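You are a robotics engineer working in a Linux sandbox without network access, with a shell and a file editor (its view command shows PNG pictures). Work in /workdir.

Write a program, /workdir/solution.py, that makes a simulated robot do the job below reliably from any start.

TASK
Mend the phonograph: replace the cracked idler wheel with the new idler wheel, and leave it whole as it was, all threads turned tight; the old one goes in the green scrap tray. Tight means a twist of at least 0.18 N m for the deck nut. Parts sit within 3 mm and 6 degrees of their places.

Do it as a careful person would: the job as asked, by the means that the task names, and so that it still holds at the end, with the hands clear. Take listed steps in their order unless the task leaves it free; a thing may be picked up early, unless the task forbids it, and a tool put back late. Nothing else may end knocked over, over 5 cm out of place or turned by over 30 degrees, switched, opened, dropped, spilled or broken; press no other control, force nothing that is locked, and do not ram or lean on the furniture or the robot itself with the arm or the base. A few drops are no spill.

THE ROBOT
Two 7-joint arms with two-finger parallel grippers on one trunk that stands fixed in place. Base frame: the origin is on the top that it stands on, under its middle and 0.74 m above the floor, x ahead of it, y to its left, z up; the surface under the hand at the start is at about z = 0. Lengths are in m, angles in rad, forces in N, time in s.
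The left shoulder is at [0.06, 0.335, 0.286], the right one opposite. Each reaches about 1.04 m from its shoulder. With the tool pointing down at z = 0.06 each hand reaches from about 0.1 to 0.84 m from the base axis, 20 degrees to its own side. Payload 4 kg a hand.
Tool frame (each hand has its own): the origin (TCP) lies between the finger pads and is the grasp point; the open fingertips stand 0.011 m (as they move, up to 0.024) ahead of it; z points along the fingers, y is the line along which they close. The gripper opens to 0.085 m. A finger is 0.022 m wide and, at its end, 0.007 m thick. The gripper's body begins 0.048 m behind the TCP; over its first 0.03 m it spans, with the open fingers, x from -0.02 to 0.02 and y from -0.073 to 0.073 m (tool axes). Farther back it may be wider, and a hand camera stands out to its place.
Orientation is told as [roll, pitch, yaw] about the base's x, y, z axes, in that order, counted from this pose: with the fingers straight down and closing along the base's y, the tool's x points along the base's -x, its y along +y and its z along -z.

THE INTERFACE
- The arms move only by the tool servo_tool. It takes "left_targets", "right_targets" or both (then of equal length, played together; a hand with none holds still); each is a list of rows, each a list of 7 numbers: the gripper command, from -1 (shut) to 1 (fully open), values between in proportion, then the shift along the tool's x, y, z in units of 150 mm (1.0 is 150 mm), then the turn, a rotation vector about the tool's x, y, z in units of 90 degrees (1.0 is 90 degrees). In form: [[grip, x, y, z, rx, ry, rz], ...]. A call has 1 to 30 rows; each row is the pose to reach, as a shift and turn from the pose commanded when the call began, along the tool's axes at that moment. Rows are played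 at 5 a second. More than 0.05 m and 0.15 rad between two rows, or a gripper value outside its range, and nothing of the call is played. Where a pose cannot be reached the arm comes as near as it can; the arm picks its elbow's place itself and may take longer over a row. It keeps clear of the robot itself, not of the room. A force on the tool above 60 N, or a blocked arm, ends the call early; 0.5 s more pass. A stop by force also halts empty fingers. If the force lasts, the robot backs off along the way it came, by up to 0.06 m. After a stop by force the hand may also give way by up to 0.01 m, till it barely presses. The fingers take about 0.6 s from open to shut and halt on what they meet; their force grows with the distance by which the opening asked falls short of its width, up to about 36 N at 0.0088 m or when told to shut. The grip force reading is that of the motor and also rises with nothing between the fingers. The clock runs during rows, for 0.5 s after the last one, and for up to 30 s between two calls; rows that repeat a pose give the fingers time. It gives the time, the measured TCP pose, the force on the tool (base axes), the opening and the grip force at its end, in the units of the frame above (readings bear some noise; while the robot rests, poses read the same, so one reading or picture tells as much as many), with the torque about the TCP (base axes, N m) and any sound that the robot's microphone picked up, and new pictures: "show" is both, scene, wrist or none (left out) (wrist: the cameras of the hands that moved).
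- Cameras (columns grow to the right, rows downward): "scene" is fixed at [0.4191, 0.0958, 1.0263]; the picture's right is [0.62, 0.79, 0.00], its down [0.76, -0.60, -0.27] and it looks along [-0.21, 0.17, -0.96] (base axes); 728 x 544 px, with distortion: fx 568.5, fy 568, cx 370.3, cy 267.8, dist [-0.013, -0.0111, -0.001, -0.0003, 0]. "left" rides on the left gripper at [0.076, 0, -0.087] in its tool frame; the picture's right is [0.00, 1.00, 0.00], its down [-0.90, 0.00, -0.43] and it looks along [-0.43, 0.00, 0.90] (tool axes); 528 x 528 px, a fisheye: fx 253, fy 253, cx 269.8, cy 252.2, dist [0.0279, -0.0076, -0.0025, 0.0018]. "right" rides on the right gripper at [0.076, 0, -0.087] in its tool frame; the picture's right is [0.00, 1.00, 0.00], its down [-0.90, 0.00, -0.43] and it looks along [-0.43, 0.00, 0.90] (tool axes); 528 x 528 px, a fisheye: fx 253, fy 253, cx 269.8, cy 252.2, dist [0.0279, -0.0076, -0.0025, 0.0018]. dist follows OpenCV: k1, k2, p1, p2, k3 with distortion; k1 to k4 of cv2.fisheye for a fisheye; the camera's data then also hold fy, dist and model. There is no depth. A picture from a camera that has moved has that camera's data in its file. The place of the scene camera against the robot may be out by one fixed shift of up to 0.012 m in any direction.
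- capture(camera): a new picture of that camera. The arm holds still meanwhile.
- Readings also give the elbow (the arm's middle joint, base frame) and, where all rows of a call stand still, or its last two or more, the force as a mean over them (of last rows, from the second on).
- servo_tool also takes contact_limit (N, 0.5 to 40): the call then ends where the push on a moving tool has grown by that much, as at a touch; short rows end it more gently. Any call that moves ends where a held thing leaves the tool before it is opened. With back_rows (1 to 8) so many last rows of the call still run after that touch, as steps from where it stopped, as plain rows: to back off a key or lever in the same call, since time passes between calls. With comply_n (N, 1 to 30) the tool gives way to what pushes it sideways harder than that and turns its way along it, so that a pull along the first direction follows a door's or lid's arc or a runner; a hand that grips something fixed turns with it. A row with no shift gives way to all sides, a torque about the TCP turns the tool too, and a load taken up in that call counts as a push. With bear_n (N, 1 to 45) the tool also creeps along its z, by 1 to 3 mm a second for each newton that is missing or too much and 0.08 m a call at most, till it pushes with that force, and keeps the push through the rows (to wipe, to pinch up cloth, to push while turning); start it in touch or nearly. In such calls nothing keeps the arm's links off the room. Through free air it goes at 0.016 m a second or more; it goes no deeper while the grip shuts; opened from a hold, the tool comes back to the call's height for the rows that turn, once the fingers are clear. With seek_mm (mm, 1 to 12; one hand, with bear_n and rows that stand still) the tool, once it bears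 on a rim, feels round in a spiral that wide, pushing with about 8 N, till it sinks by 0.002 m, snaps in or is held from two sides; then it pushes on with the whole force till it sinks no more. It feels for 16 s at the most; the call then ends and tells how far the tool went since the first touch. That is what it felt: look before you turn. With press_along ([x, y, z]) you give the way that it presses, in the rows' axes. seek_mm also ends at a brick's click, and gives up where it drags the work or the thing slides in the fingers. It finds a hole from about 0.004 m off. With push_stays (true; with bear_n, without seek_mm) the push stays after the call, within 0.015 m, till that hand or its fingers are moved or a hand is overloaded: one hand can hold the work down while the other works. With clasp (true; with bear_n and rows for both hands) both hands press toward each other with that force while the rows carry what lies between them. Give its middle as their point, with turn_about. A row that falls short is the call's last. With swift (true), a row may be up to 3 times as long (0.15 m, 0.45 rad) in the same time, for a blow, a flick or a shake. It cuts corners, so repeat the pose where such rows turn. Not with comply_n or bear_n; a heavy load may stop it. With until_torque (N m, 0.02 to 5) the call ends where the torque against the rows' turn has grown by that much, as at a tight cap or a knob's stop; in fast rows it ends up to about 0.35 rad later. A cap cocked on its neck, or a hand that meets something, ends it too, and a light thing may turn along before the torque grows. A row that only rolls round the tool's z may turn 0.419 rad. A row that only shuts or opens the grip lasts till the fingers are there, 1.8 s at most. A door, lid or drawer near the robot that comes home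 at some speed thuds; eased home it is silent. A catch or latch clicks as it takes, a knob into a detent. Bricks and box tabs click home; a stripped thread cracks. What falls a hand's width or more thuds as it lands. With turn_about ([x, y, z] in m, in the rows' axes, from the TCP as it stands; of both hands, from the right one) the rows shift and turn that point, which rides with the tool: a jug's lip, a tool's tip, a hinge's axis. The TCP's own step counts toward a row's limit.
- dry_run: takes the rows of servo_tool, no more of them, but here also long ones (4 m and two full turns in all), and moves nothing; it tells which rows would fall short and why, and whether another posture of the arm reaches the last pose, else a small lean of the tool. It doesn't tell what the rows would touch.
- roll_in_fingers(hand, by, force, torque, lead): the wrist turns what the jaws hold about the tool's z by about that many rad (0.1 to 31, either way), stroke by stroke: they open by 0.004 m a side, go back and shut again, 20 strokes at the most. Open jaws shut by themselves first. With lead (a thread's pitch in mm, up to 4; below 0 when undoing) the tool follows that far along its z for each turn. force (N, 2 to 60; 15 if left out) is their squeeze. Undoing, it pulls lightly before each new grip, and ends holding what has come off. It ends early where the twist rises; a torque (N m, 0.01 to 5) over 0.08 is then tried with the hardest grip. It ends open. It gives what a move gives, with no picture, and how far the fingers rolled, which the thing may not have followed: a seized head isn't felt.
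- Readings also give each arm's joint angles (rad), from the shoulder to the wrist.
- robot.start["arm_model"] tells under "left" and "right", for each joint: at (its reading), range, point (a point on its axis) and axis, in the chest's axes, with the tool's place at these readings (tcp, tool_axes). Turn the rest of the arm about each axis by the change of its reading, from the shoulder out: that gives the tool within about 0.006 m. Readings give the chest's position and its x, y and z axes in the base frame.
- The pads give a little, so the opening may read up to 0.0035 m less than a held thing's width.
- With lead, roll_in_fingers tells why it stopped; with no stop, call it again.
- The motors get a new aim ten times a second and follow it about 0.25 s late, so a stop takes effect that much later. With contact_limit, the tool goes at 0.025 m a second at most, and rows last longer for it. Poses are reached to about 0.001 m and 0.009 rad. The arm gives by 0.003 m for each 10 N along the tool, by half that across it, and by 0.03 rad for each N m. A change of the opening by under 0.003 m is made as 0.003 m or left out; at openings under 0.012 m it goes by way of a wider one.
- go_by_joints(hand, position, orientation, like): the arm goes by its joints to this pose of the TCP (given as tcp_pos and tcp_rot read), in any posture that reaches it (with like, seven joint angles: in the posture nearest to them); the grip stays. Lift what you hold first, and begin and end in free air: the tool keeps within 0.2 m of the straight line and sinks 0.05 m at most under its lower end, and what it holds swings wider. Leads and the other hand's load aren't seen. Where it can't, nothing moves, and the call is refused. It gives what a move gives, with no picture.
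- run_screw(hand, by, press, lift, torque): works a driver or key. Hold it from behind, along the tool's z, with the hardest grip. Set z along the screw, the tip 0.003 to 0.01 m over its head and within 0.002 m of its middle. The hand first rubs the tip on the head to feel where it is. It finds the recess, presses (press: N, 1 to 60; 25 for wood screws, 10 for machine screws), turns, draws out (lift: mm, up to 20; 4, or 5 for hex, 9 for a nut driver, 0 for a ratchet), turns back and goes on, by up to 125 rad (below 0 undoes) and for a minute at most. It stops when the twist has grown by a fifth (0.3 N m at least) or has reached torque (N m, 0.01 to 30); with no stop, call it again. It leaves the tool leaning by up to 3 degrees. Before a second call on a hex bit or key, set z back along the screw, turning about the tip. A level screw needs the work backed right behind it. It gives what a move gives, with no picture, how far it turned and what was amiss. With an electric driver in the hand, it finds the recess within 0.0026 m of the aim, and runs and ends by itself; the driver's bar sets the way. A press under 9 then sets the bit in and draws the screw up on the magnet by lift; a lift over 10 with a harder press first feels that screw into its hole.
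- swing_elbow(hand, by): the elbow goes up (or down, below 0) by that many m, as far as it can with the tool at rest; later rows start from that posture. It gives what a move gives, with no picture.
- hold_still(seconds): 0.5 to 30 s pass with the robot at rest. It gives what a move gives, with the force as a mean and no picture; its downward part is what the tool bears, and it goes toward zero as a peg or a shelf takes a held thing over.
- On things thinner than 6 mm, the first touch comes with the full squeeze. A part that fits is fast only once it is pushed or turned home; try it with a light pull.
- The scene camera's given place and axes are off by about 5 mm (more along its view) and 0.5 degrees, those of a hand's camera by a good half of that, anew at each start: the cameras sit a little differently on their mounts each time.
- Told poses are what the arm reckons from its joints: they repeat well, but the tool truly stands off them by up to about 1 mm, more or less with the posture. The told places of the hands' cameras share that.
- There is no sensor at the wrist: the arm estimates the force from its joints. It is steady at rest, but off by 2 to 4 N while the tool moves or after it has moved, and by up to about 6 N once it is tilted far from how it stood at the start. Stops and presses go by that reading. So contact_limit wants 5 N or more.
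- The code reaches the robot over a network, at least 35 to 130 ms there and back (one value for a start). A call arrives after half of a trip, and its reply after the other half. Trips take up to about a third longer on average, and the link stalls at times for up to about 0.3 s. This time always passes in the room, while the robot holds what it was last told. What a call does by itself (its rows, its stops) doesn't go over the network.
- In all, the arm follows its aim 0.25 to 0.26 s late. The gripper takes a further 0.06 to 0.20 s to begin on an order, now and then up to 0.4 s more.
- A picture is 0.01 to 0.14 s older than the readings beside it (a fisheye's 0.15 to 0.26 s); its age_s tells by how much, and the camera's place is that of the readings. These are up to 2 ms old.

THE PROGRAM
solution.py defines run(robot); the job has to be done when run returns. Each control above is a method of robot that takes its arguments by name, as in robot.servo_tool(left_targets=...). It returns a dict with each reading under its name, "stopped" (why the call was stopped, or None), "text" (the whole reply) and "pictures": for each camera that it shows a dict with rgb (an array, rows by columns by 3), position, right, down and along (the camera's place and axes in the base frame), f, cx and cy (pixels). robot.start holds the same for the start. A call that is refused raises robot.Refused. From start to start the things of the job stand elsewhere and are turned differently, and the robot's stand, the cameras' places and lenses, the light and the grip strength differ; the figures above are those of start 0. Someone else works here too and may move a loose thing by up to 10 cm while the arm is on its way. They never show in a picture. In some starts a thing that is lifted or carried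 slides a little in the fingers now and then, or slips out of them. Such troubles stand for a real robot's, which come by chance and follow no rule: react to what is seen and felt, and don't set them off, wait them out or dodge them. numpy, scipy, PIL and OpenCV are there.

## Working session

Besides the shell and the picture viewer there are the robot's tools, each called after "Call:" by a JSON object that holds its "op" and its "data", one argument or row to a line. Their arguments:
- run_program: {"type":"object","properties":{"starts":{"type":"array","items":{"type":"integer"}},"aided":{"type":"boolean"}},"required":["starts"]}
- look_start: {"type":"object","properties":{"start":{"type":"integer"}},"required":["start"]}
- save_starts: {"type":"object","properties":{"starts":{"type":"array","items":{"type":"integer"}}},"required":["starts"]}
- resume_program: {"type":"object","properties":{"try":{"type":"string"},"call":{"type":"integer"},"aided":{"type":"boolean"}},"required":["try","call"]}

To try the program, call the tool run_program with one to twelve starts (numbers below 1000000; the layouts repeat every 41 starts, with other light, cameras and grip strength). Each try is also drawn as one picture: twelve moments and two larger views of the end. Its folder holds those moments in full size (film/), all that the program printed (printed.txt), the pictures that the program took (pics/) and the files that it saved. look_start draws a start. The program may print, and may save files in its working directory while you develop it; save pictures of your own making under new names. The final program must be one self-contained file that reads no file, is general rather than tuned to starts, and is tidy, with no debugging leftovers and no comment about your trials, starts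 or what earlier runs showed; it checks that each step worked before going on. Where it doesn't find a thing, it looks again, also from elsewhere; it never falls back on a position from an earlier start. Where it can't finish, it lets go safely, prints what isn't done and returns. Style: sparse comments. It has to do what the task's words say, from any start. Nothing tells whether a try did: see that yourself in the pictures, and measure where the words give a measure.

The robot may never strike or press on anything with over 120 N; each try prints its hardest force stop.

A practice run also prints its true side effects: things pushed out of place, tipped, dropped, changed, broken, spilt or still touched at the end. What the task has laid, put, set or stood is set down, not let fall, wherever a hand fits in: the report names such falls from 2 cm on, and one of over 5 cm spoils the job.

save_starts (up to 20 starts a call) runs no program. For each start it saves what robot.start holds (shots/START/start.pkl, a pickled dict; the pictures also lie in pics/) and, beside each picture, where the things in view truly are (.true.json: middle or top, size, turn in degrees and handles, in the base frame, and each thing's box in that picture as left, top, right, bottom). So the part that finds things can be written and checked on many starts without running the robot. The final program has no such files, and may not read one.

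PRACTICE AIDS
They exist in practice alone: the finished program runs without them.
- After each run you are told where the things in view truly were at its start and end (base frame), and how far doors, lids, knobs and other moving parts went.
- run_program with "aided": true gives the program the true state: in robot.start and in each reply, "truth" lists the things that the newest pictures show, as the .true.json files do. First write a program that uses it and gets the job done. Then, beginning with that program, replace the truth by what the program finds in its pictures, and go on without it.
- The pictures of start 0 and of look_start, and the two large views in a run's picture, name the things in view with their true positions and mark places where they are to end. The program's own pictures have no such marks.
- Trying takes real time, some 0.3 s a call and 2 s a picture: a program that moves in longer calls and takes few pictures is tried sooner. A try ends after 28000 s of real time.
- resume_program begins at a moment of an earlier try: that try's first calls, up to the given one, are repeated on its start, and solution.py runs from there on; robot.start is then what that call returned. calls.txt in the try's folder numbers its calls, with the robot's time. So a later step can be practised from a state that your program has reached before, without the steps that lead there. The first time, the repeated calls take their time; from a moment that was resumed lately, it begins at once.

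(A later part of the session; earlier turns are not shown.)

```bash
cd /workdir; cat src/a_head.py src/b_arm.py src/c_vision.py
```

```text
"""Replaces the idler wheel of a phonograph: strips it, swaps the wheel and builds it up again."""
from contextlib import contextmanager, suppress
from dataclasses import dataclass, field
from itertools import product

import cv2
import numpy as np
from scipy import ndimage
from scipy.optimize import least_squares
from scipy.spatial.transform import Rotation

UP = np.array([0.0, 0.0, 1.0])
FLIP = np.diag([-1.0, 1.0, -1.0])
HANDS = ("left", "right")
OTHER = {"left": "right", "right": "left"}


class Trouble(Exception):
    """A step that cannot be done."""


class Mishap(Trouble):
    """A step that went wrong and is worth another try."""


def wrap(angle):
    return (angle + np.pi) % (2 * np.pi) - np.pi


def ramp(value, low, high):
    return np.clip((value - low) / (high - low), 0, 1)


def turn(axis, angle):
    angle = np.asarray(angle, float)
    c, s = np.cos(angle), np.sin(angle)
    i, j = (axis + 1) % 3, (axis + 2) % 3
    m = np.zeros(angle.shape + (3, 3))
    m[..., axis, axis] = 1
    m[..., i, i], m[..., i, j], m[..., j, i], m[..., j, j] = c, -s, s, c
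    return m


def carry(pose, points):
    """Takes points from the frame of a pose [x, y, z, yaw] to the base frame."""
    return pose[:3] + np.asarray(points, float) @ turn(2, pose[3]).T


def lattice(*axes):
    return np.stack(np.meshgrid(*axes, indexing="ij"), -1).reshape(-1, len(axes))


def hoop(radius, z, count=12):
    angle = np.arange(count) * 2 * np.pi / count
    return np.stack([radius * np.cos(angle), radius * np.sin(angle), np.full(count, z)], 1)


def frame(half_x, half_y, z, count=5):
    share = np.linspace(-0.85, 0.85, count)
    return np.vstack([lattice(share * half_x, [-half_y, half_y], [z]), lattice([-half_x, half_x], share * half_y, [z])])


# ---------------------------------------------------------------- arm and hand

SHOULDER = {"left": np.array([0.06, 0.33, 0.286]), "right": np.array([0.06, -0.33, 0.286])}
UPPER_ARM, FOREARM, WRIST = 0.4208, 0.3143, 0.3095
JOINT_SIGN = {"left": np.array([-1, 1, 1, 1, 1, 1, 1]), "right": np.array([1, 1, -1, 1, -1, 1, -1])}
FULL_OPENING = 0.085
CAMERA_PLACE = np.array([0.076, 0.0, -0.087])


def forward(hand, joints):
    """TCP, tool axes, elbow and wrist for these joint angles."""
    q = np.asarray(joints, float) * JOINT_SIGN[hand]
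    r = turn(2, q[..., 0]) @ turn(1, q[..., 1])
    elbow = SHOULDER[hand] + UPPER_ARM * r[..., 2]
    r = r @ turn(2, q[..., 2]) @ turn(1, q[..., 3])
    wrist = elbow + FOREARM * r[..., 2]
    r = r @ turn(2, q[..., 4]) @ turn(1, q[..., 5]) @ turn(2, q[..., 6] + np.pi)
    return wrist + WRIST * r[..., 2], r, elbow, wrist


def inverse(hand, pos, rot):
    """Joint angles of the posture with the highest elbow."""
    d = pos - WRIST * rot[..., 2] - SHOULDER[hand]
    span = np.linalg.norm(d, axis=-1)
    azimuth = np.arctan2(d[..., 1], d[..., 0])
    bend = np.arccos(np.clip((span**2 - UPPER_ARM**2 - FOREARM**2) / (2 * UPPER_ARM * FOREARM), -1, 1))
    lift = np.arccos(d[..., 2] / span) - np.arctan2(FOREARM * np.sin(bend), UPPER_ARM + FOREARM * np.cos(bend))
    m = np.swapaxes(turn(2, azimuth) @ turn(1, lift + bend), -1, -2) @ rot @ turn(2, np.pi)
    q5 = np.arctan2(m[..., 1, 2], m[..., 0, 2])
    q6 = np.arccos(np.clip(m[..., 2, 2], -1, 1))
    m = np.swapaxes(turn(2, q5) @ turn(1, q6), -1, -2) @ m
    q7 = np.arctan2(m[..., 1, 0], m[..., 0, 0])
    return np.stack([azimuth, lift, 0 * lift, bend, q5, q6, q7], -1) * JOINT_SIGN[hand]


def arm_spine(hand, joints):
    """Points along the arm from its foot to the gripper's body."""
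    pos, rot, elbow, wrist = forward(hand, joints)
    bends = [SHOULDER[hand] * [1, 1, 0.18], SHOULDER[hand], elbow, wrist, pos - 0.08 * rot[:, 2]]
    return np.vstack([np.linspace(a, b, 8) for a, b in zip(bends, bends[1:])])


def tool_axes(yaw, lean):
    """Fingers down, turned about the vertical by yaw and leant about their closing line."""
    return turn(2, yaw) @ FLIP @ turn(1, lean)


def ready_pose(hand):
    side = np.sign(SHOULDER[hand][1])
    return np.array([0.36, 0.24 * side, 0.47]), tool_axes(-side * np.pi / 2, 0.0)


def fingertip(opening):
    """How far the fingertips stand ahead of the TCP."""
    return np.sqrt(0.0571**2 - (opening / 2 - 0.005) ** 2) - 0.0325


# ---------------------------------------------------------------- pictures


class View:
    """A picture with its camera. The mount is a shift and a turn that correct the camera's told place."""

    def __init__(self, picture, mount=None):
        self.lens = picture
        self.rgb = picture["rgb"].astype(np.float32)
        axes = np.stack([picture[key] for key in ("right", "down", "along")], 1)
        self.told = np.asarray(picture["position"], float), Rotation.from_matrix(axes).as_matrix()
        self.mount = np.zeros(6) if mount is None else mount
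        self.fisheye = picture.get("model") == "fisheye"
        self.free = np.zeros(self.rgb.shape[:2], np.uint8)
        self.free[4:-4, 4:-4] = 1
        if self.fisheye:
            v, u = np.indices(self.free.shape)
            self.free[np.hypot(u - picture["cx"], v - picture["cy"]) > 1.04 * picture["f"]] = 0
        self.tones = None

    def camera(self, mount=None):
        mount = self.mount if mount is None else mount
        position, axes = self.told
        return position + axes @ mount[:3], axes @ Rotation.from_rotvec(mount[3:]).as_matrix()

    def project(self, points, mount=None):
        position, axes = self.camera(mount)
        x, y, z = np.moveaxis((points - position) @ axes, -1, 0)
        lens = self.lens
        k = lens.get("dist", np.zeros(5))
        if self.fisheye:
            r = np.hypot(x, y) + 1e-12
            t = np.minimum(np.arctan2(r, z), 1.6)
            gain = t * np.polyval([*k[3::-1], 1], t * t) / r
            u, v = x * gain, y * gain
        else:
            a, b = (np.clip(w / np.maximum(z, 1e-6), -1, 1) for w in (x, y))
            r2 = a * a + b * b
            gain = np.polyval([k[4], k[1], k[0], 1], r2)
            u = a * gain + 2 * k[2] * a * b + k[3] * (r2 + 2 * a * a)
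            v = b * gain + k[2] * (r2 + 2 * b * b) + 2 * k[3] * a * b
        return np.stack([lens["f"] * u + lens["cx"], lens.get("fy", lens["f"]) * v + lens["cy"]], -1)

    def hide(self, points, margin=4):
        hull = cv2.convexHull(np.round(self.project(points)).astype(np.int32))
        cv2.fillConvexPoly(self.free, hull, 0)
        cv2.polylines(self.free, [hull], True, 0, 2 * margin)

    def hide_hand(self, pos, rot, opening):
        tip, inner = fingertip(opening), opening / 2
        pad = lattice([-0.011, 0.011], [inner, inner + 0.008], [tip, tip - 0.038])
        link = np.vstack([lattice([-0.014, 0.014], [inner, inner + 0.017], [tip - 0.031]),
                          lattice([-0.02, 0.02], [inner + 0.008, inner + 0.032], [tip - 0.046]),
                          lattice([-0.02, 0.02], [0.0, 0.07], [-0.07])])
        for shape in (pad, link):
            for side in (1, -1):
                self.hide(pos + shape * [1, side, 1] @ rot.T)
        self.free[int(self.project(pos + rot @ [-0.02, 0, -0.045])[1]):] = 0

    def hide_arm(self, hand, joints):
        position, axes = self.camera()
        ball = np.vstack([hoop(0.055, 0.0, 8), hoop(0.039, 0.039, 6), hoop(0.039, -0.039, 6)])
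        for centre in arm_spine(hand, joints):
            ahead = (centre - position) @ axes
            if np.linalg.norm(ahead) > 0.17 and ahead[2] > (0.25 if self.fisheye else 0.7) * np.linalg.norm(ahead):
                self.hide(centre + ball, 1)

    @staticmethod
    def read(image, pixels, order=cv2.INTER_LINEAR):
        flat = pixels.reshape(-1, pixels.shape[-2], 2).astype(np.float32)
        return cv2.remap(image, flat, None, order).reshape(pixels.shape[:-1] + image.shape[2:])

    def sees(self, pixels):
        return self.read(self.free, pixels, cv2.INTER_NEAREST) > 0

    def tone(self, name):
        """How much each pixel is of this colour, from 0 to 1. The table's wood sets the white and the light."""
        if self.tones is None:
            red, light, blue = np.moveaxis(np.log(cv2.GaussianBlur(self.rgb, (0, 0), 0.6) + 4), -1, 0)
            warmth, tint = red - blue, 2 * light - red - blue
            table = self.project(lattice(np.linspace(0, 0.65, 66), np.linspace(-0.6, 0.6, 121), [0.0]))
            w, t, g = (self.read(m, table)[self.sees(table)] for m in (warmth, tint, light))
            woody = (w > 0.2) & (w < 0.8) & (abs(t - 0.03) < 0.13)
            if woody.sum() > 30:
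                woody &= w > np.percentile(w[woody], 80) - 0.12
                usual = [np.median(m[woody]) for m in (w, t, g)]
            else:
                usual = [0.45, 0.03, 4.9]
            warmth, tint, light = warmth - usual[0], tint - usual[1], light - usual[2]
            untinted = ramp(abs(tint), 0.25, 0.12)
            plain = ramp(warmth, -0.12, -0.24) * untinted
            self.tones = {
                "wood": ramp(warmth, -0.22, -0.12) * ramp(warmth, 0.45, 0.3) * ramp(abs(tint), 0.16, 0.09),
                "table": ramp(warmth, -0.15, -0.07) * ramp(warmth, 0.4, 0.25) * ramp(abs(tint), 0.16, 0.09),
                "plain": plain,
                "pale": plain * ramp(light, -0.05, 0.25),
                "dark": ramp(light, -0.1, -0.5) * ramp(warmth, 0.0, -0.15),
                "red": ramp(tint, -0.2, -0.4) * ramp(warmth, -0.1, 0.1),
                "green": ramp(tint, 0.3, 0.6) * ramp(warmth, -0.05, -0.25),
                "yellow": ramp(tint, 0.1, 0.25) * ramp(warmth, -0.2, 0.0),
                "blue": ramp(warmth, -0.75, -1.0),
            }
        if name.startswith("not "):
            return 1 - self.tones[name[4:]]
        return self.tones[name]


def top_view(views, tone, points, unseen):
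    """The mean tone at these points, over the views that show them."""
    total, count = 0.05 * unseen, 0.05
    for view in views:
        pixels = view.project(points)
        seen = view.sees(pixels)
        total, count = total + seen * view.read(view.tone(tone), pixels), count + seen
    return (total / count).astype(np.float32)


def floor_grid(centre, cells, step):
    axis = np.arange(-cells, cells + 1) * step
    return (lattice(axis, axis, [0.0]) + [*centre[:2], 0]).reshape(len(axis), len(axis), 3)


def sweep(views, pattern, centre, reach, step, yaws=(0.0,), allowed=None):
    """The pose on the table at which the pattern's points best show their tones, and its score from 0 to 1."""
    inner = int(reach / step)
    rim = int(max(np.hypot(*points[:, :2].T).max() for _, points in pattern) / step) + 2
    grid = floor_grid(centre, inner + rim, step)
    maps = {(tone, z): top_view(views, tone, grid + z * UP, 0.4) for tone, points in pattern for z in set(points[:, 2])}
    size = 2 * inner + 1
    places = grid[rim:-rim, rim:-rim]
    best = None, 0.0
    for yaw in yaws:
        score = 1.0 if allowed is None else allowed(places, yaw)
        for tone, points in pattern:
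            cells = np.round(points @ turn(2, yaw).T / step).astype(int) + rim
            score = score * sum(maps[tone, z][i:i + size, j:j + size] for (i, j, _), z in zip(cells, points[:, 2])) / len(points)
        peak = np.unravel_index(np.argmax(score), score.shape)
        value = score[peak] ** (1 / len(pattern))
        if value > best[1]:
            plateau = (score > 0.97 * score[peak]) & (np.linalg.norm(places - places[peak], axis=-1) < 6 * step)
            best = np.array([*places[plateau].mean(0), yaw]), value
    return best


# An edge is a row of: x, y, outward normal (2), its height where that side faces the camera and
# where it faces away (NaN: not to be seen), and the colour step from outside to inside (3).
ANY_STEP = np.zeros(3)
LIGHTER = np.array([0.3, 0.65, 0.7])
DARKER = -np.full(3, 0.58)
GREYER = np.array([-0.85, -0.2, 0.45])
YELLOWER = np.array([0.4, 0.4, -0.8])
REDDER = np.array([0.5, -0.8, -0.3])


def circle(radius, near, far, step, centre=(0.0, 0.0)):
    normals = hoop(1.0, 0.0, int(np.clip(radius * 2500, 16, 90)))[:, :2]
    return np.hstack([centre + radius * normals, normals, np.tile([near, far, *step], (len(normals), 1))])


def rectangle(x_range, y_range, near, far, step):
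    rows = []
    for axis, (own, other) in enumerate([(x_range, y_range), (y_range, x_range)]):
        for level, sign in zip(own, (-1, 1)):
            for along in np.linspace(other[0] + 0.006, other[1] - 0.006, 36):
                rows.append([*np.roll([level, along], axis), *np.roll([sign, 0], axis), near, far, *step])
    return np.array(rows)


def facing(view, edges, pose, mount=None):
    """The edge points that this view shows: local place, normal in the picture and colour step."""
    eye = (view.camera(mount)[0] - pose[:3]) @ turn(2, pose[3])
    near = np.sum(edges[:, 2:4] * (eye[:2] - edges[:, :2]), 1) > 0
    points = np.c_[edges[:, :2], np.where(near, edges[:, 4], edges[:, 5])]
    keep = ~np.isnan(points[:, 2])
    points, edges = points[keep], edges[keep]
    pixels = view.project(carry(pose, points), mount)
    along = view.project(carry(pose, points + 1e-4 * np.c_[-edges[:, 3], edges[:, 2], 0 * points[:, 2]]), mount) - pixels
    normals = along[:, ::-1] * [-1, 1] / np.linalg.norm(along, axis=1, keepdims=True)
    keep = view.sees(pixels)
    return points[keep], normals[keep], edges[keep, 6:]


def contrast(slopes, steps):
    return np.where(steps.any(-1), -np.sum(slopes * steps, -1), 0.8 * np.linalg.norm(slopes, axis=-1))


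def snap(view, edges, pose, reach, step, turns=(0.0,)):
    """The pose nearby at which the edges meet the most contrast."""
    points, normals, steps = facing(view, edges, pose)
    if len(points) < 8:
        return pose
    smooth = cv2.GaussianBlur(view.rgb, (0, 0), 1.0)
    slopes = [cv2.Sobel(smooth, cv2.CV_32F, *way, scale=0.125) * view.free[..., None] for way in ((1, 0), (0, 1))]
    shifts = floor_grid((0, 0), int(reach / step), step).reshape(-1, 3)
    scores = []
    for angle in turns:
        pixels = view.project(carry(pose + [0, 0, 0, angle], points) + shifts[:, None])
        slope = sum(view.read(slopes[i], pixels) * normals[:, i, None] for i in (0, 1))
        scores.append(np.tanh(contrast(slope, steps) / 12).mean(1))
    i, j = np.unravel_index(np.argmax(scores), (len(turns), len(shifts)))
    return pose + [*shifts[j], turns[i]]


def match(view, edges, pose, mount, span):
    """For each edge point: where the picture shows it, searched along its normal, and how clearly."""
    points, normals, steps = facing(view, edges, pose, mount)
    if len(points) == 0:
        return points, normals, np.zeros((0, 2)), np.zeros(0)
    pixels = view.project(carry(pose, points), mount)
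    offsets = np.arange(-span - 2, span + 2.01, 0.25)
    profile = view.read(view.rgb, pixels[:, None] + offsets[:, None] * normals[:, None])
    slope = contrast(4 * ndimage.gaussian_filter1d(profile, 2.5, axis=1, order=1, mode="nearest"), steps[:, None])
    peak = 8 + np.argmax((slope * np.exp(-0.5 * (offsets / span) ** 2))[:, 8:-8], 1)
    window = np.clip(slope - 0.4 * slope[np.arange(len(peak)), peak, None], 0, None)
    window *= abs(np.arange(len(offsets)) - peak[:, None]) <= 7
    shift = window @ offsets / (window.sum(1) + 1e-9)
    found = pixels + shift[:, None] * normals
    return points, normals, found, ramp(slope[np.arange(len(peak)), peak], 2, 10) * view.sees(found)


def refine(views, edges, pose, pose_spread, mount_spread=None, spans=(3, 2, 1.5)):
    """Fits the pose, and the camera's mount if asked. Also gives the share of edge points that agree."""
    spread = np.r_[pose_spread, np.zeros(6) if mount_spread is None else mount_spread]
    loose = spread > 0
    prior = np.r_[pose, views[0].mount]
    state = prior.copy()

    def unpack(values):
        full = prior.copy()
        full[loose] += values * spread[loose]
        return full

    def misses(full):
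        return np.concatenate([np.sum((view.project(carry(full[:4], points), full[4:]) - found) * normals, 1)
                               for view, (points, normals, found, _) in zip(views, matches)])

    for span in spans:
        matches = [match(view, edges, state[:4], state[4:], span) for view in views]
        clarity = np.concatenate([m[3] for m in matches])
        if clarity.sum() < 6:
            return pose, views[0].mount, 0.0
        fit = least_squares(lambda v: np.r_[misses(unpack(v)) * clarity, 0.7 * v], (state - prior)[loose] / spread[loose],
                            loss="soft_l1" if span > 2 else "cauchy", f_scale=0.5, max_nfev=20)
        state = unpack(fit.x)
    return state[:4], state[4:], float(np.mean((abs(misses(state)) < 1.0) & (clarity > 0.2)))
```

```bash
cd /workdir; cat src/d_things.py src/e_bench.py
```

```text
# ---------------------------------------------------------------- the things
# The case's frame lies on the table under the spindle, with x toward the tonearm.

HIDDEN = np.nan
ORIGIN = np.zeros(4)
ALL_YAWS = np.radians(np.arange(-180, 180, 4))
STUDS = [(-0.087, 0.077), (0.087, -0.077)]
PIN = (0.053, 0.0)
CASE_FLOOR, TRAY_FLOOR = 0.021, 0.004
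PITCH, THREAD = 0.001, 0.006
STUD_HEIGHT = 0.0165


def sheet(across, up):
    """Points on the leaflet's sloping page; up runs from 0 at its foot to 1 at its top."""
    return np.array([[x, -0.0965 + 0.16 * s, round(0.265 * s, 3)] for x, s in lattice(across, up)])


CASE_PATTERN = [
    ("red", lattice([0.113, 0.12, 0.153], np.linspace(-0.09, 0.09, 7), [0.055])),
    ("plain", lattice(np.linspace(-0.085, 0.075, 5), np.linspace(-0.075, 0.075, 4), [0.06])),
    ("not plain", frame(0.116, 0.106, 0.06)),
    ("not red", lattice([0.175], np.linspace(-0.09, 0.09, 5), [0.0])),
]
TRAY_PATTERN = [("green", frame(0.044, 0.044, 0.02)), ("not green", frame(0.058, 0.058, 0.02))]
LEAFLET_PATTERN = [
    ("pale", sheet([-0.2, 0.2], [0.04, 0.25, 0.5, 0.75, 0.96])),
    ("plain", sheet(np.linspace(-0.18, 0.18, 7), [0.04, 0.96])),
    ("not wood", sheet(np.linspace(-0.16, 0.16, 5), [0.25, 0.5, 0.75])),
    ("not plain", sheet(np.linspace(-0.18, 0.18, 5), [-0.05, 1.06])),
    *(("wood", sheet([side], [0.1, 0.25, 0.5, 0.75, 0.96])) for side in (-0.23, 0.23)),
]
CASE_OUTSIDE = rectangle((-0.11, 0.16), (-0.1, 0.1), 0.0, 0.053, REDDER)
CASE_INSIDE = rectangle((-0.0986, 0.0986), (-0.0888, 0.0888), 0.055, 0.0212, LIGHTER)


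@dataclass(eq=False)
class Part:
    name: str
    seat: tuple             # its foot in the case's frame
    radius: float
    slab: float             # height of its widest piece
    height: float
    width: float            # across the place where it is gripped
    hold: float             # the fingertips above its foot
    entry: float            # height above the seat at which it meets its pin
    edges: np.ndarray       # those that show where it lies loose
    seated_edges: np.ndarray
    pattern: list
    fastening: str = "none"
    half: tuple = (0.0, 0.0)
    sides: int = 24         # flats of the place where it is gripped
    pose: np.ndarray = None
    seated: bool = True
    berth: np.ndarray = None
    undone: float = 0.0
    lifts_case: bool = False
    failed: list = field(default_factory=list)

    @property
    def is_plate(self):
        return self.half[0] > 0

    @property
    def screwed_on(self):
        return self.seated and self.fastening == "thread"

    @property
    def opening(self):
        return self.width + 0.014

    @property
    def grip_turns(self):
        return (np.arange(self.sides) + 0.5) * 2 * np.pi / self.sides

    def outline(self):
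        return frame(*self.half, 0.0, 9) * 1.04 if self.is_plate else hoop(self.radius, 0.0, 20)


def make_parts():
    none = np.zeros((0, 9))
    cap = circle(0.0144, 0.0, 0.0122, GREYER)
    ring = np.vstack([circle(0.019, 0.0, 0.016, YELLOWER), circle(0.0123, 0.016, 0.016, DARKER)])
    mat = circle(0.0808, 0.0158, 0.0158, DARKER)
    platter = np.vstack([mat, circle(0.0121, 0.034, 0.034, LIGHTER), circle(0.0038, 0.034, 0.034, DARKER)])
    nut = np.vstack([circle(0.0123, 0.0048, 0.015, YELLOWER), circle(0.0031, 0.015, 0.015, DARKER)])
    plate = rectangle((-0.105, 0.105), (-0.095, 0.095), 0.0, 0.004, LIGHTER)
    deck = np.vstack([plate, circle(0.0046, 0.0175, 0.0175, DARKER)])
    keeper = np.vstack([circle(0.0078, 0.0097, 0.0097, ANY_STEP), circle(0.0079, 0.0, HIDDEN, ANY_STEP)])
    disc = circle(0.0168, 0.0068, 0.0068, LIGHTER)
    hub = np.vstack([disc, circle(0.0078, 0.0068, 0.018, YELLOWER), circle(0.0032, 0.018, 0.018, DARKER)])

    def spot(tone, radius, z, clear):
        return [(tone, hoop(radius, z)), ("wood", hoop(clear, 0.0))]

    wheel = dict(seat=(*PIN, 0.025), radius=0.024, slab=0.007, height=0.018, width=0.0156, hold=0.0095, entry=0.0246,
                 seated_edges=disc)
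    parts = [
        Part("spindle cap", (0, 0, 0.096), 0.0145, 0.015, 0.015, 0.0284, 0.002, 0.0095, cap, none,
             spot("plain", 0.009, 0.008, 0.028), "snap"),
        Part("adaptor ring", (0, 0, 0.078), 0.019, 0.016, 0.016, 0.0373, 0.003, 0.018, ring,
             circle(0.019, 0.0, HIDDEN, YELLOWER), spot("yellow", 0.016, 0.016, 0.036), sides=12),
        Part("platter", (0, 0, 0.062), 0.085, 0.016, 0.034, 0.023, 0.018, 0.0435, platter, mat,
             spot("plain", 0.072, 0.016, 0.102), sides=8),
        *(Part(name, (*stud, 0.059), 0.013, 0.015, 0.015, 0.025, 0.003, 0.012, nut, nut,
               spot("yellow", 0.008, 0.012, 0.026), "thread") for name, stud in zip(("rear nut", "front nut"), STUDS)),
        Part("deck plate", (0, 0, 0.055), 0.0, 0.004, 0.018, 0.0352, 0.006, 0.0505, deck, plate,
             [("not wood", frame(0.097, 0.087, 0.004)), ("pale", hoop(0.05, 0.004)), ("wood", frame(0.114, 0.104, 0.004))],
             half=(0.105, 0.095), sides=12),
        Part("keeper cap", (*PIN, 0.0435), 0.008, 0.01, 0.01, 0.0158, 0.002, 0.006, keeper, none,
             spot("pale", 0.004, 0.009, 0.017), "snap"),
        Part("old wheel", edges=hub, **wheel,
             pattern=[("pale", hoop(0.013, 0.007)), ("yellow", hoop(0.005, 0.014)), ("not plain", hoop(0.021, 0.007))]),
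        Part("new wheel", edges=np.vstack([hub, circle(0.0238, 0.0, 0.007, GREYER)]), seated=False, **wheel,
             pattern=[("dark", hoop(0.0205, 0.007)), ("pale", hoop(0.013, 0.007)), ("yellow", hoop(0.003, 0.012)),
                      ("wood", hoop(0.036, 0.0))]),
    ]
    return {part.name: part for part in parts}


# ---------------------------------------------------------------- room to move
# A solid is a box (middle, axes, half sides) whose plan is rounded outward by a radius.

CARRY_HEIGHT = 0.122
LOOK_HEIGHT = 0.05
PADS = 24
MAP_STEP, MAP_CELLS = 0.01, 60


def block(pose, x, y, z, radius=0.0):
    low, high = np.transpose([x, y, z])
    return carry(pose, (low + high) / 2), turn(2, pose[3]), (high - low) / 2, radius


def post(pose, centre, radius, top):
    return block(pose, [centre[0]] * 2, [centre[1]] * 2, (0, top), radius)


def part_solids(part, pose):
    x, y = part.half
    return [block(pose, (-x, x), (-y, y), (0, part.slab), part.radius), post(pose, (0, 0), part.width / 2, part.height)]


ROBOT_SOLIDS = [
    post(ORIGIN, (0, 0), 0.055, 0.06),
    block(ORIGIN, (-0.1, 0.076), (-0.027, 0.027), (0.06, 0.103), 0.003),
    (np.array([-0.11, 0, 0.5]), turn(1, -0.264), np.array([0, 0, 0.42]), 0.03),
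    *(post(ORIGIN, SHOULDER[hand], 0.06, 0.33) for hand in HANDS),
]


def gaps(points, solids):
    """The distance from each point to the nearest solid, up to 0.16."""
    flat = points.reshape(-1, 3)
    low, high = flat.min(0), flat.max(0)
    nearest = np.full(len(flat), 0.16)
    for middle, axes, half, radius in solids:
        extent = abs(axes) @ half + radius + 0.16
        if np.any(middle + extent < low) or np.any(middle - extent > high):
            continue
        x, y, z = (abs((flat - middle) @ axes) - half).T
        plan = np.hypot(np.maximum(x, 0), np.maximum(y, 0)) + np.minimum(np.maximum(x, y), 0) - radius
        distance = np.hypot(np.maximum(plan, 0), np.maximum(z, 0)) + np.minimum(np.maximum(plan, z), 0)
        nearest = np.minimum(nearest, distance)
    return nearest.reshape(points.shape[:-1])


def hand_balls(opening):
    """Balls (x, y, z, radius) in the tool's frame that cover the hand; the first PADS are the finger pads."""
    tip, y = fingertip(opening), opening / 2
    pad = lattice([-0.007, 0, 0.007], [y + 0.004], tip - np.array([0.004, 0.012, 0.02, 0.028]), [0.004])
    finger = np.vstack([
        lattice([-0.006, 0.006], [y + 0.008], [tip - 0.035], [0.008]),
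        lattice([-0.006, 0.006], [y + 0.016], [tip - 0.043], [0.009]),
        lattice([-0.007, 0.007], [y + 0.023], [tip - 0.053], [0.011]),
        lattice([-0.006, 0.006], [y / 2 + 0.038], [tip - 0.072], [0.014]),
        [[0, y / 2 + 0.018, -0.04, 0.012], [0, 0.054, -0.07, 0.018], [0, 0.054, -0.09, 0.018], [0.056, 0.028, -0.145, 0.022]],
    ])
    body = [[0, 0, -0.08, 0.036], [-0.03, 0, -0.095, 0.025], [0.05, 0, -0.11, 0.02], [0.082, 0, -0.1, 0.023],
            *([0, 0, z, 0.046] for z in np.linspace(-0.115, -WRIST, 6))]
    return np.vstack([pad, pad * [1, -1, 1, 1], finger, finger * [1, -1, 1, 1], body])


def arm_solids(hand, joints, opening):
    pos, rot, _, _ = forward(hand, joints)
    balls = [(pos + rot @ ball[:3], ball[3]) for ball in hand_balls(opening)[PADS:]]
    balls += [(centre, 0.055) for centre in arm_spine(hand, joints)[8:-2]]
    return [(centre, np.eye(3), radius * UP, radius) for centre, radius in balls]


def strain(joints):
    """A cost for a posture: small where it is easy, infinite where it is out of reach."""
    azimuth, _, _, bend, _, pitch, twist = np.moveaxis(abs(joints), -1, 0)
    able = (azimuth < 2.4) & (bend > 0.33) & (bend < 2.46) & (pitch > 0.15) & (pitch < 1.97) & (twist < 2.45)
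    cost = 0.15 * twist**2 + 2 * ramp(twist, 1.8, 2.45) + ramp(bend, 0.7, 0.33) + ramp(bend, 2.3, 2.46)
    return np.where(able, cost, np.inf)


def bearing(hand, pos):
    d = np.asarray(pos)[..., :2] - SHOULDER[hand][:2]
    return np.arctan2(d[..., 1], d[..., 0]), np.linalg.norm(d, axis=-1)


def yaw_for(hand, pos, twist):
    """The tool's yaw at which the last joint stands at this twist from its middle."""
    return bearing(hand, pos)[0] - np.pi - twist


def twist_for(hand, pos, yaw):
    return wrap(yaw_for(hand, pos, yaw))


def grasp_pose(part, foot, yaw, lean):
    """The tool's place and axes when it holds the part whose foot is here."""
    rot = tool_axes(yaw, lean)
    aside = 0.012 * np.sin(lean)
    height = part.hold + 0.004 * np.cos(lean) + (0.011 - abs(aside)) * abs(np.sin(lean))
    pinch = foot[..., :3] + np.multiply.outer(height, UP)
    return pinch + np.asarray(aside)[..., None] * rot[..., 0] - (fingertip(part.width) - 0.004) * rot[..., 2], rot


class Bench:
    """What is known of the table and the things on it."""

    def __init__(self):
        self.parts = make_parts()
        self.case = self.tray = self.leaflet = None
        self.bins = []
        self.map_centre = self.room = self.doubt = None

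    def seat_of(self, part):
        return np.array([*carry(self.case, part.seat), self.case[3]])

    def pose_of(self, part):
        return self.seat_of(part) + [0, 0, min(part.undone, THREAD), 0] if part.seated else part.pose

    def case_edges(self):
        deck, platter = self.parts["deck plate"], self.parts["platter"]
        shown = [CASE_OUTSIDE] if deck.seated else [CASE_OUTSIDE, CASE_INSIDE]
        for part in self.parts.values():
            covered = part.seat[2] < deck.seat[2] and deck.seated or part.fastening == "thread" and not platter.seated
            if part.seated and not covered:
                shown.append(part.seated_edges + [*part.seat[:2], 0, 0, part.seat[2], part.seat[2], 0, 0, 0])
        return np.vstack(shown)

    def solids(self, hand=None, without=()):
        found = ROBOT_SOLIDS + self.bins + [post(ORIGIN, SHOULDER[other], 0.075, 0.8) for other in HANDS if hand and other != hand]
        case = self.case
        if case is not None:
            found += [block(case, x, y, (0, top)) for x, y, top in [
                ((-0.11, 0.16), (-0.1, 0.1), CASE_FLOOR), ((-0.11, -0.098), (-0.1, 0.1), 0.055), ((0.098, 0.16), (-0.1, 0.1), 0.055),
                ((-0.11, 0.16), (-0.1, -0.088), 0.055), ((-0.11, 0.16), (0.088, 0.1), 0.055), ((0.02, 0.07), (-0.113, -0.1), 0.04),
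                ((0.123, 0.148), (-0.055, 0.04), 0.096), ((0.12, 0.15), (0.04, 0.11), 0.106)]]
            found += [post(case, (0, 0), 0.028, 0.04), post(case, (0, 0), 0.0035, 0.1055), post(case, (0.081, 0), 0.004, 0.04)]
            found += [post(case, stud, 0.003, 0.071) for stud in STUDS]
            for part in self.parts.values():
                if part not in without and self.pose_of(part) is not None:
                    found += part_solids(part, self.pose_of(part))
        if self.tray is not None:
            for side in (-0.047, 0.047):
                found += [block(self.tray, (-0.05, 0.05), (side, side), (0, 0.022), 0.003),
                          block(self.tray, (side, side), (-0.05, 0.05), (0, 0.022), 0.003)]
        if self.leaflet is not None:
            page = turn(2, self.leaflet[3]) @ turn(0, -np.arctan2(0.16, 0.265))
            found += [(carry(self.leaflet, [0, -0.0165, 0.1325]), page, np.array([0.21, 0.001, 0.168]), 0.014),
                      block(self.leaflet, (-0.21, 0.21), (0.0, 0.1), (0, 0.15), 0.014)]
        return found

    def look_up(self, chart, points):
        cells = (points[..., :2] - self.map_centre) / MAP_STEP + MAP_CELLS
        return ndimage.map_coordinates(chart, np.moveaxis(cells, -1, 0), order=1)

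    def off_the_table(self, views, points):
        """Whether the points lie past the table's front edge or far off, where the walls look like its top."""
        yaws, depths = self.case[3] + np.radians(np.arange(-44, 45)), np.arange(-0.56, -0.08, 0.005)
        strip = lattice(depths, np.linspace(-0.45, 0.45, 31), [0.0])[:, [1, 0, 2]]
        profile = top_view(views, "wood", self.case[:3] + strip @ np.swapaxes(turn(2, yaws), 1, 2), 0.5)
        profile = profile.reshape(len(yaws), len(depths), -1).mean(2)
        steps = profile[:, 4:] - profile[:, :-4] + 0.2 * (profile[:, 3:-1] - profile[:, 1:-3])
        i, j = np.unravel_index(np.argmax(steps), steps.shape)
        offsets = points - self.case[:3]
        past = (offsets @ turn(2, yaws[i])[:, 1] < depths[j + 2]) & (steps[i, j] > 0.35)
        return past | (offsets @ turn(2, self.case[3])[:, 1] > 0.32) | (np.linalg.norm(offsets, axis=-1) > 0.57)

    def chart(self, views):
        """Maps the bins, how far each place lies inside the table's rim, and where its wood did not show."""
        self.map_centre = self.case[:2].copy()
        grid = floor_grid(self.map_centre, 2 * MAP_CELLS, MAP_STEP / 2)
        surely = np.max([top_view([view], "table", grid, 0.0) for view in views], 0)
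        bare = cv2.medianBlur(surely * top_view(views, "wood", grid, 0.0), 5)[::2, ::2] > 0.4
        bare[gaps(grid[::2, ::2] + 0.01 * UP, self.solids()) < 0.05] = True
        bare[self.off_the_table(views, grid[::2, ::2])] = False
        top = np.zeros(bare.shape, np.uint8)
        cv2.fillConvexPoly(top, cv2.convexHull(np.argwhere(ndimage.binary_opening(bare, iterations=4).T).astype(np.int32)), 1)
        self.room = ndimage.distance_transform_edt(np.pad(top, 1))[1:-1, 1:-1] * MAP_STEP
        self.doubt = ndimage.gaussian_filter(1.0 - bare, 4)
        self.bins = []
        for tone in ("blue", "yellow"):
            seen = np.minimum(*(top_view(views, tone, grid + z * UP, 0.0) for z in (0.0, 0.06))) > 0.5
            labels, count = ndimage.label(ndimage.binary_opening(seen, iterations=3))
            for label in range(1, count + 1):
                (x, y), size, angle = cv2.minAreaRect(grid[labels == label][:, :2].astype(np.float32))
                if min(size) > 0.05:
                    self.bins.append((np.array([x, y, 0.07]), turn(2, np.radians(angle)), np.array([*size, 0.14]) / 2, 0.03))


def clearance(hand, pos, rot, opening, solids, load=None):
    """For each pose: the posture's cost, and the room round the pads and round the rest of the arm and its load."""
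    joints = inverse(hand, pos, rot)
    _, _, elbow, wrist = forward(hand, joints)
    balls = hand_balls(opening)
    if load is not None:
        balls = np.vstack([balls, np.c_[load, np.zeros(len(load))]])
    points = pos[..., None, :] + balls[:, :3] @ np.swapaxes(rot, -1, -2)
    links = [wrist + share * (elbow - wrist) for share in (0.25, 0.5, 0.75, 1.0)]
    points = np.concatenate([points, np.stack(links, -2)], -2)
    room = np.minimum(gaps(points, solids), points[..., 2] + 0.002) - np.r_[balls[:, 3], [0.055] * len(links)]
    return strain(joints), room[..., :PADS].min(-1), room[..., PADS:].min(-1)
```

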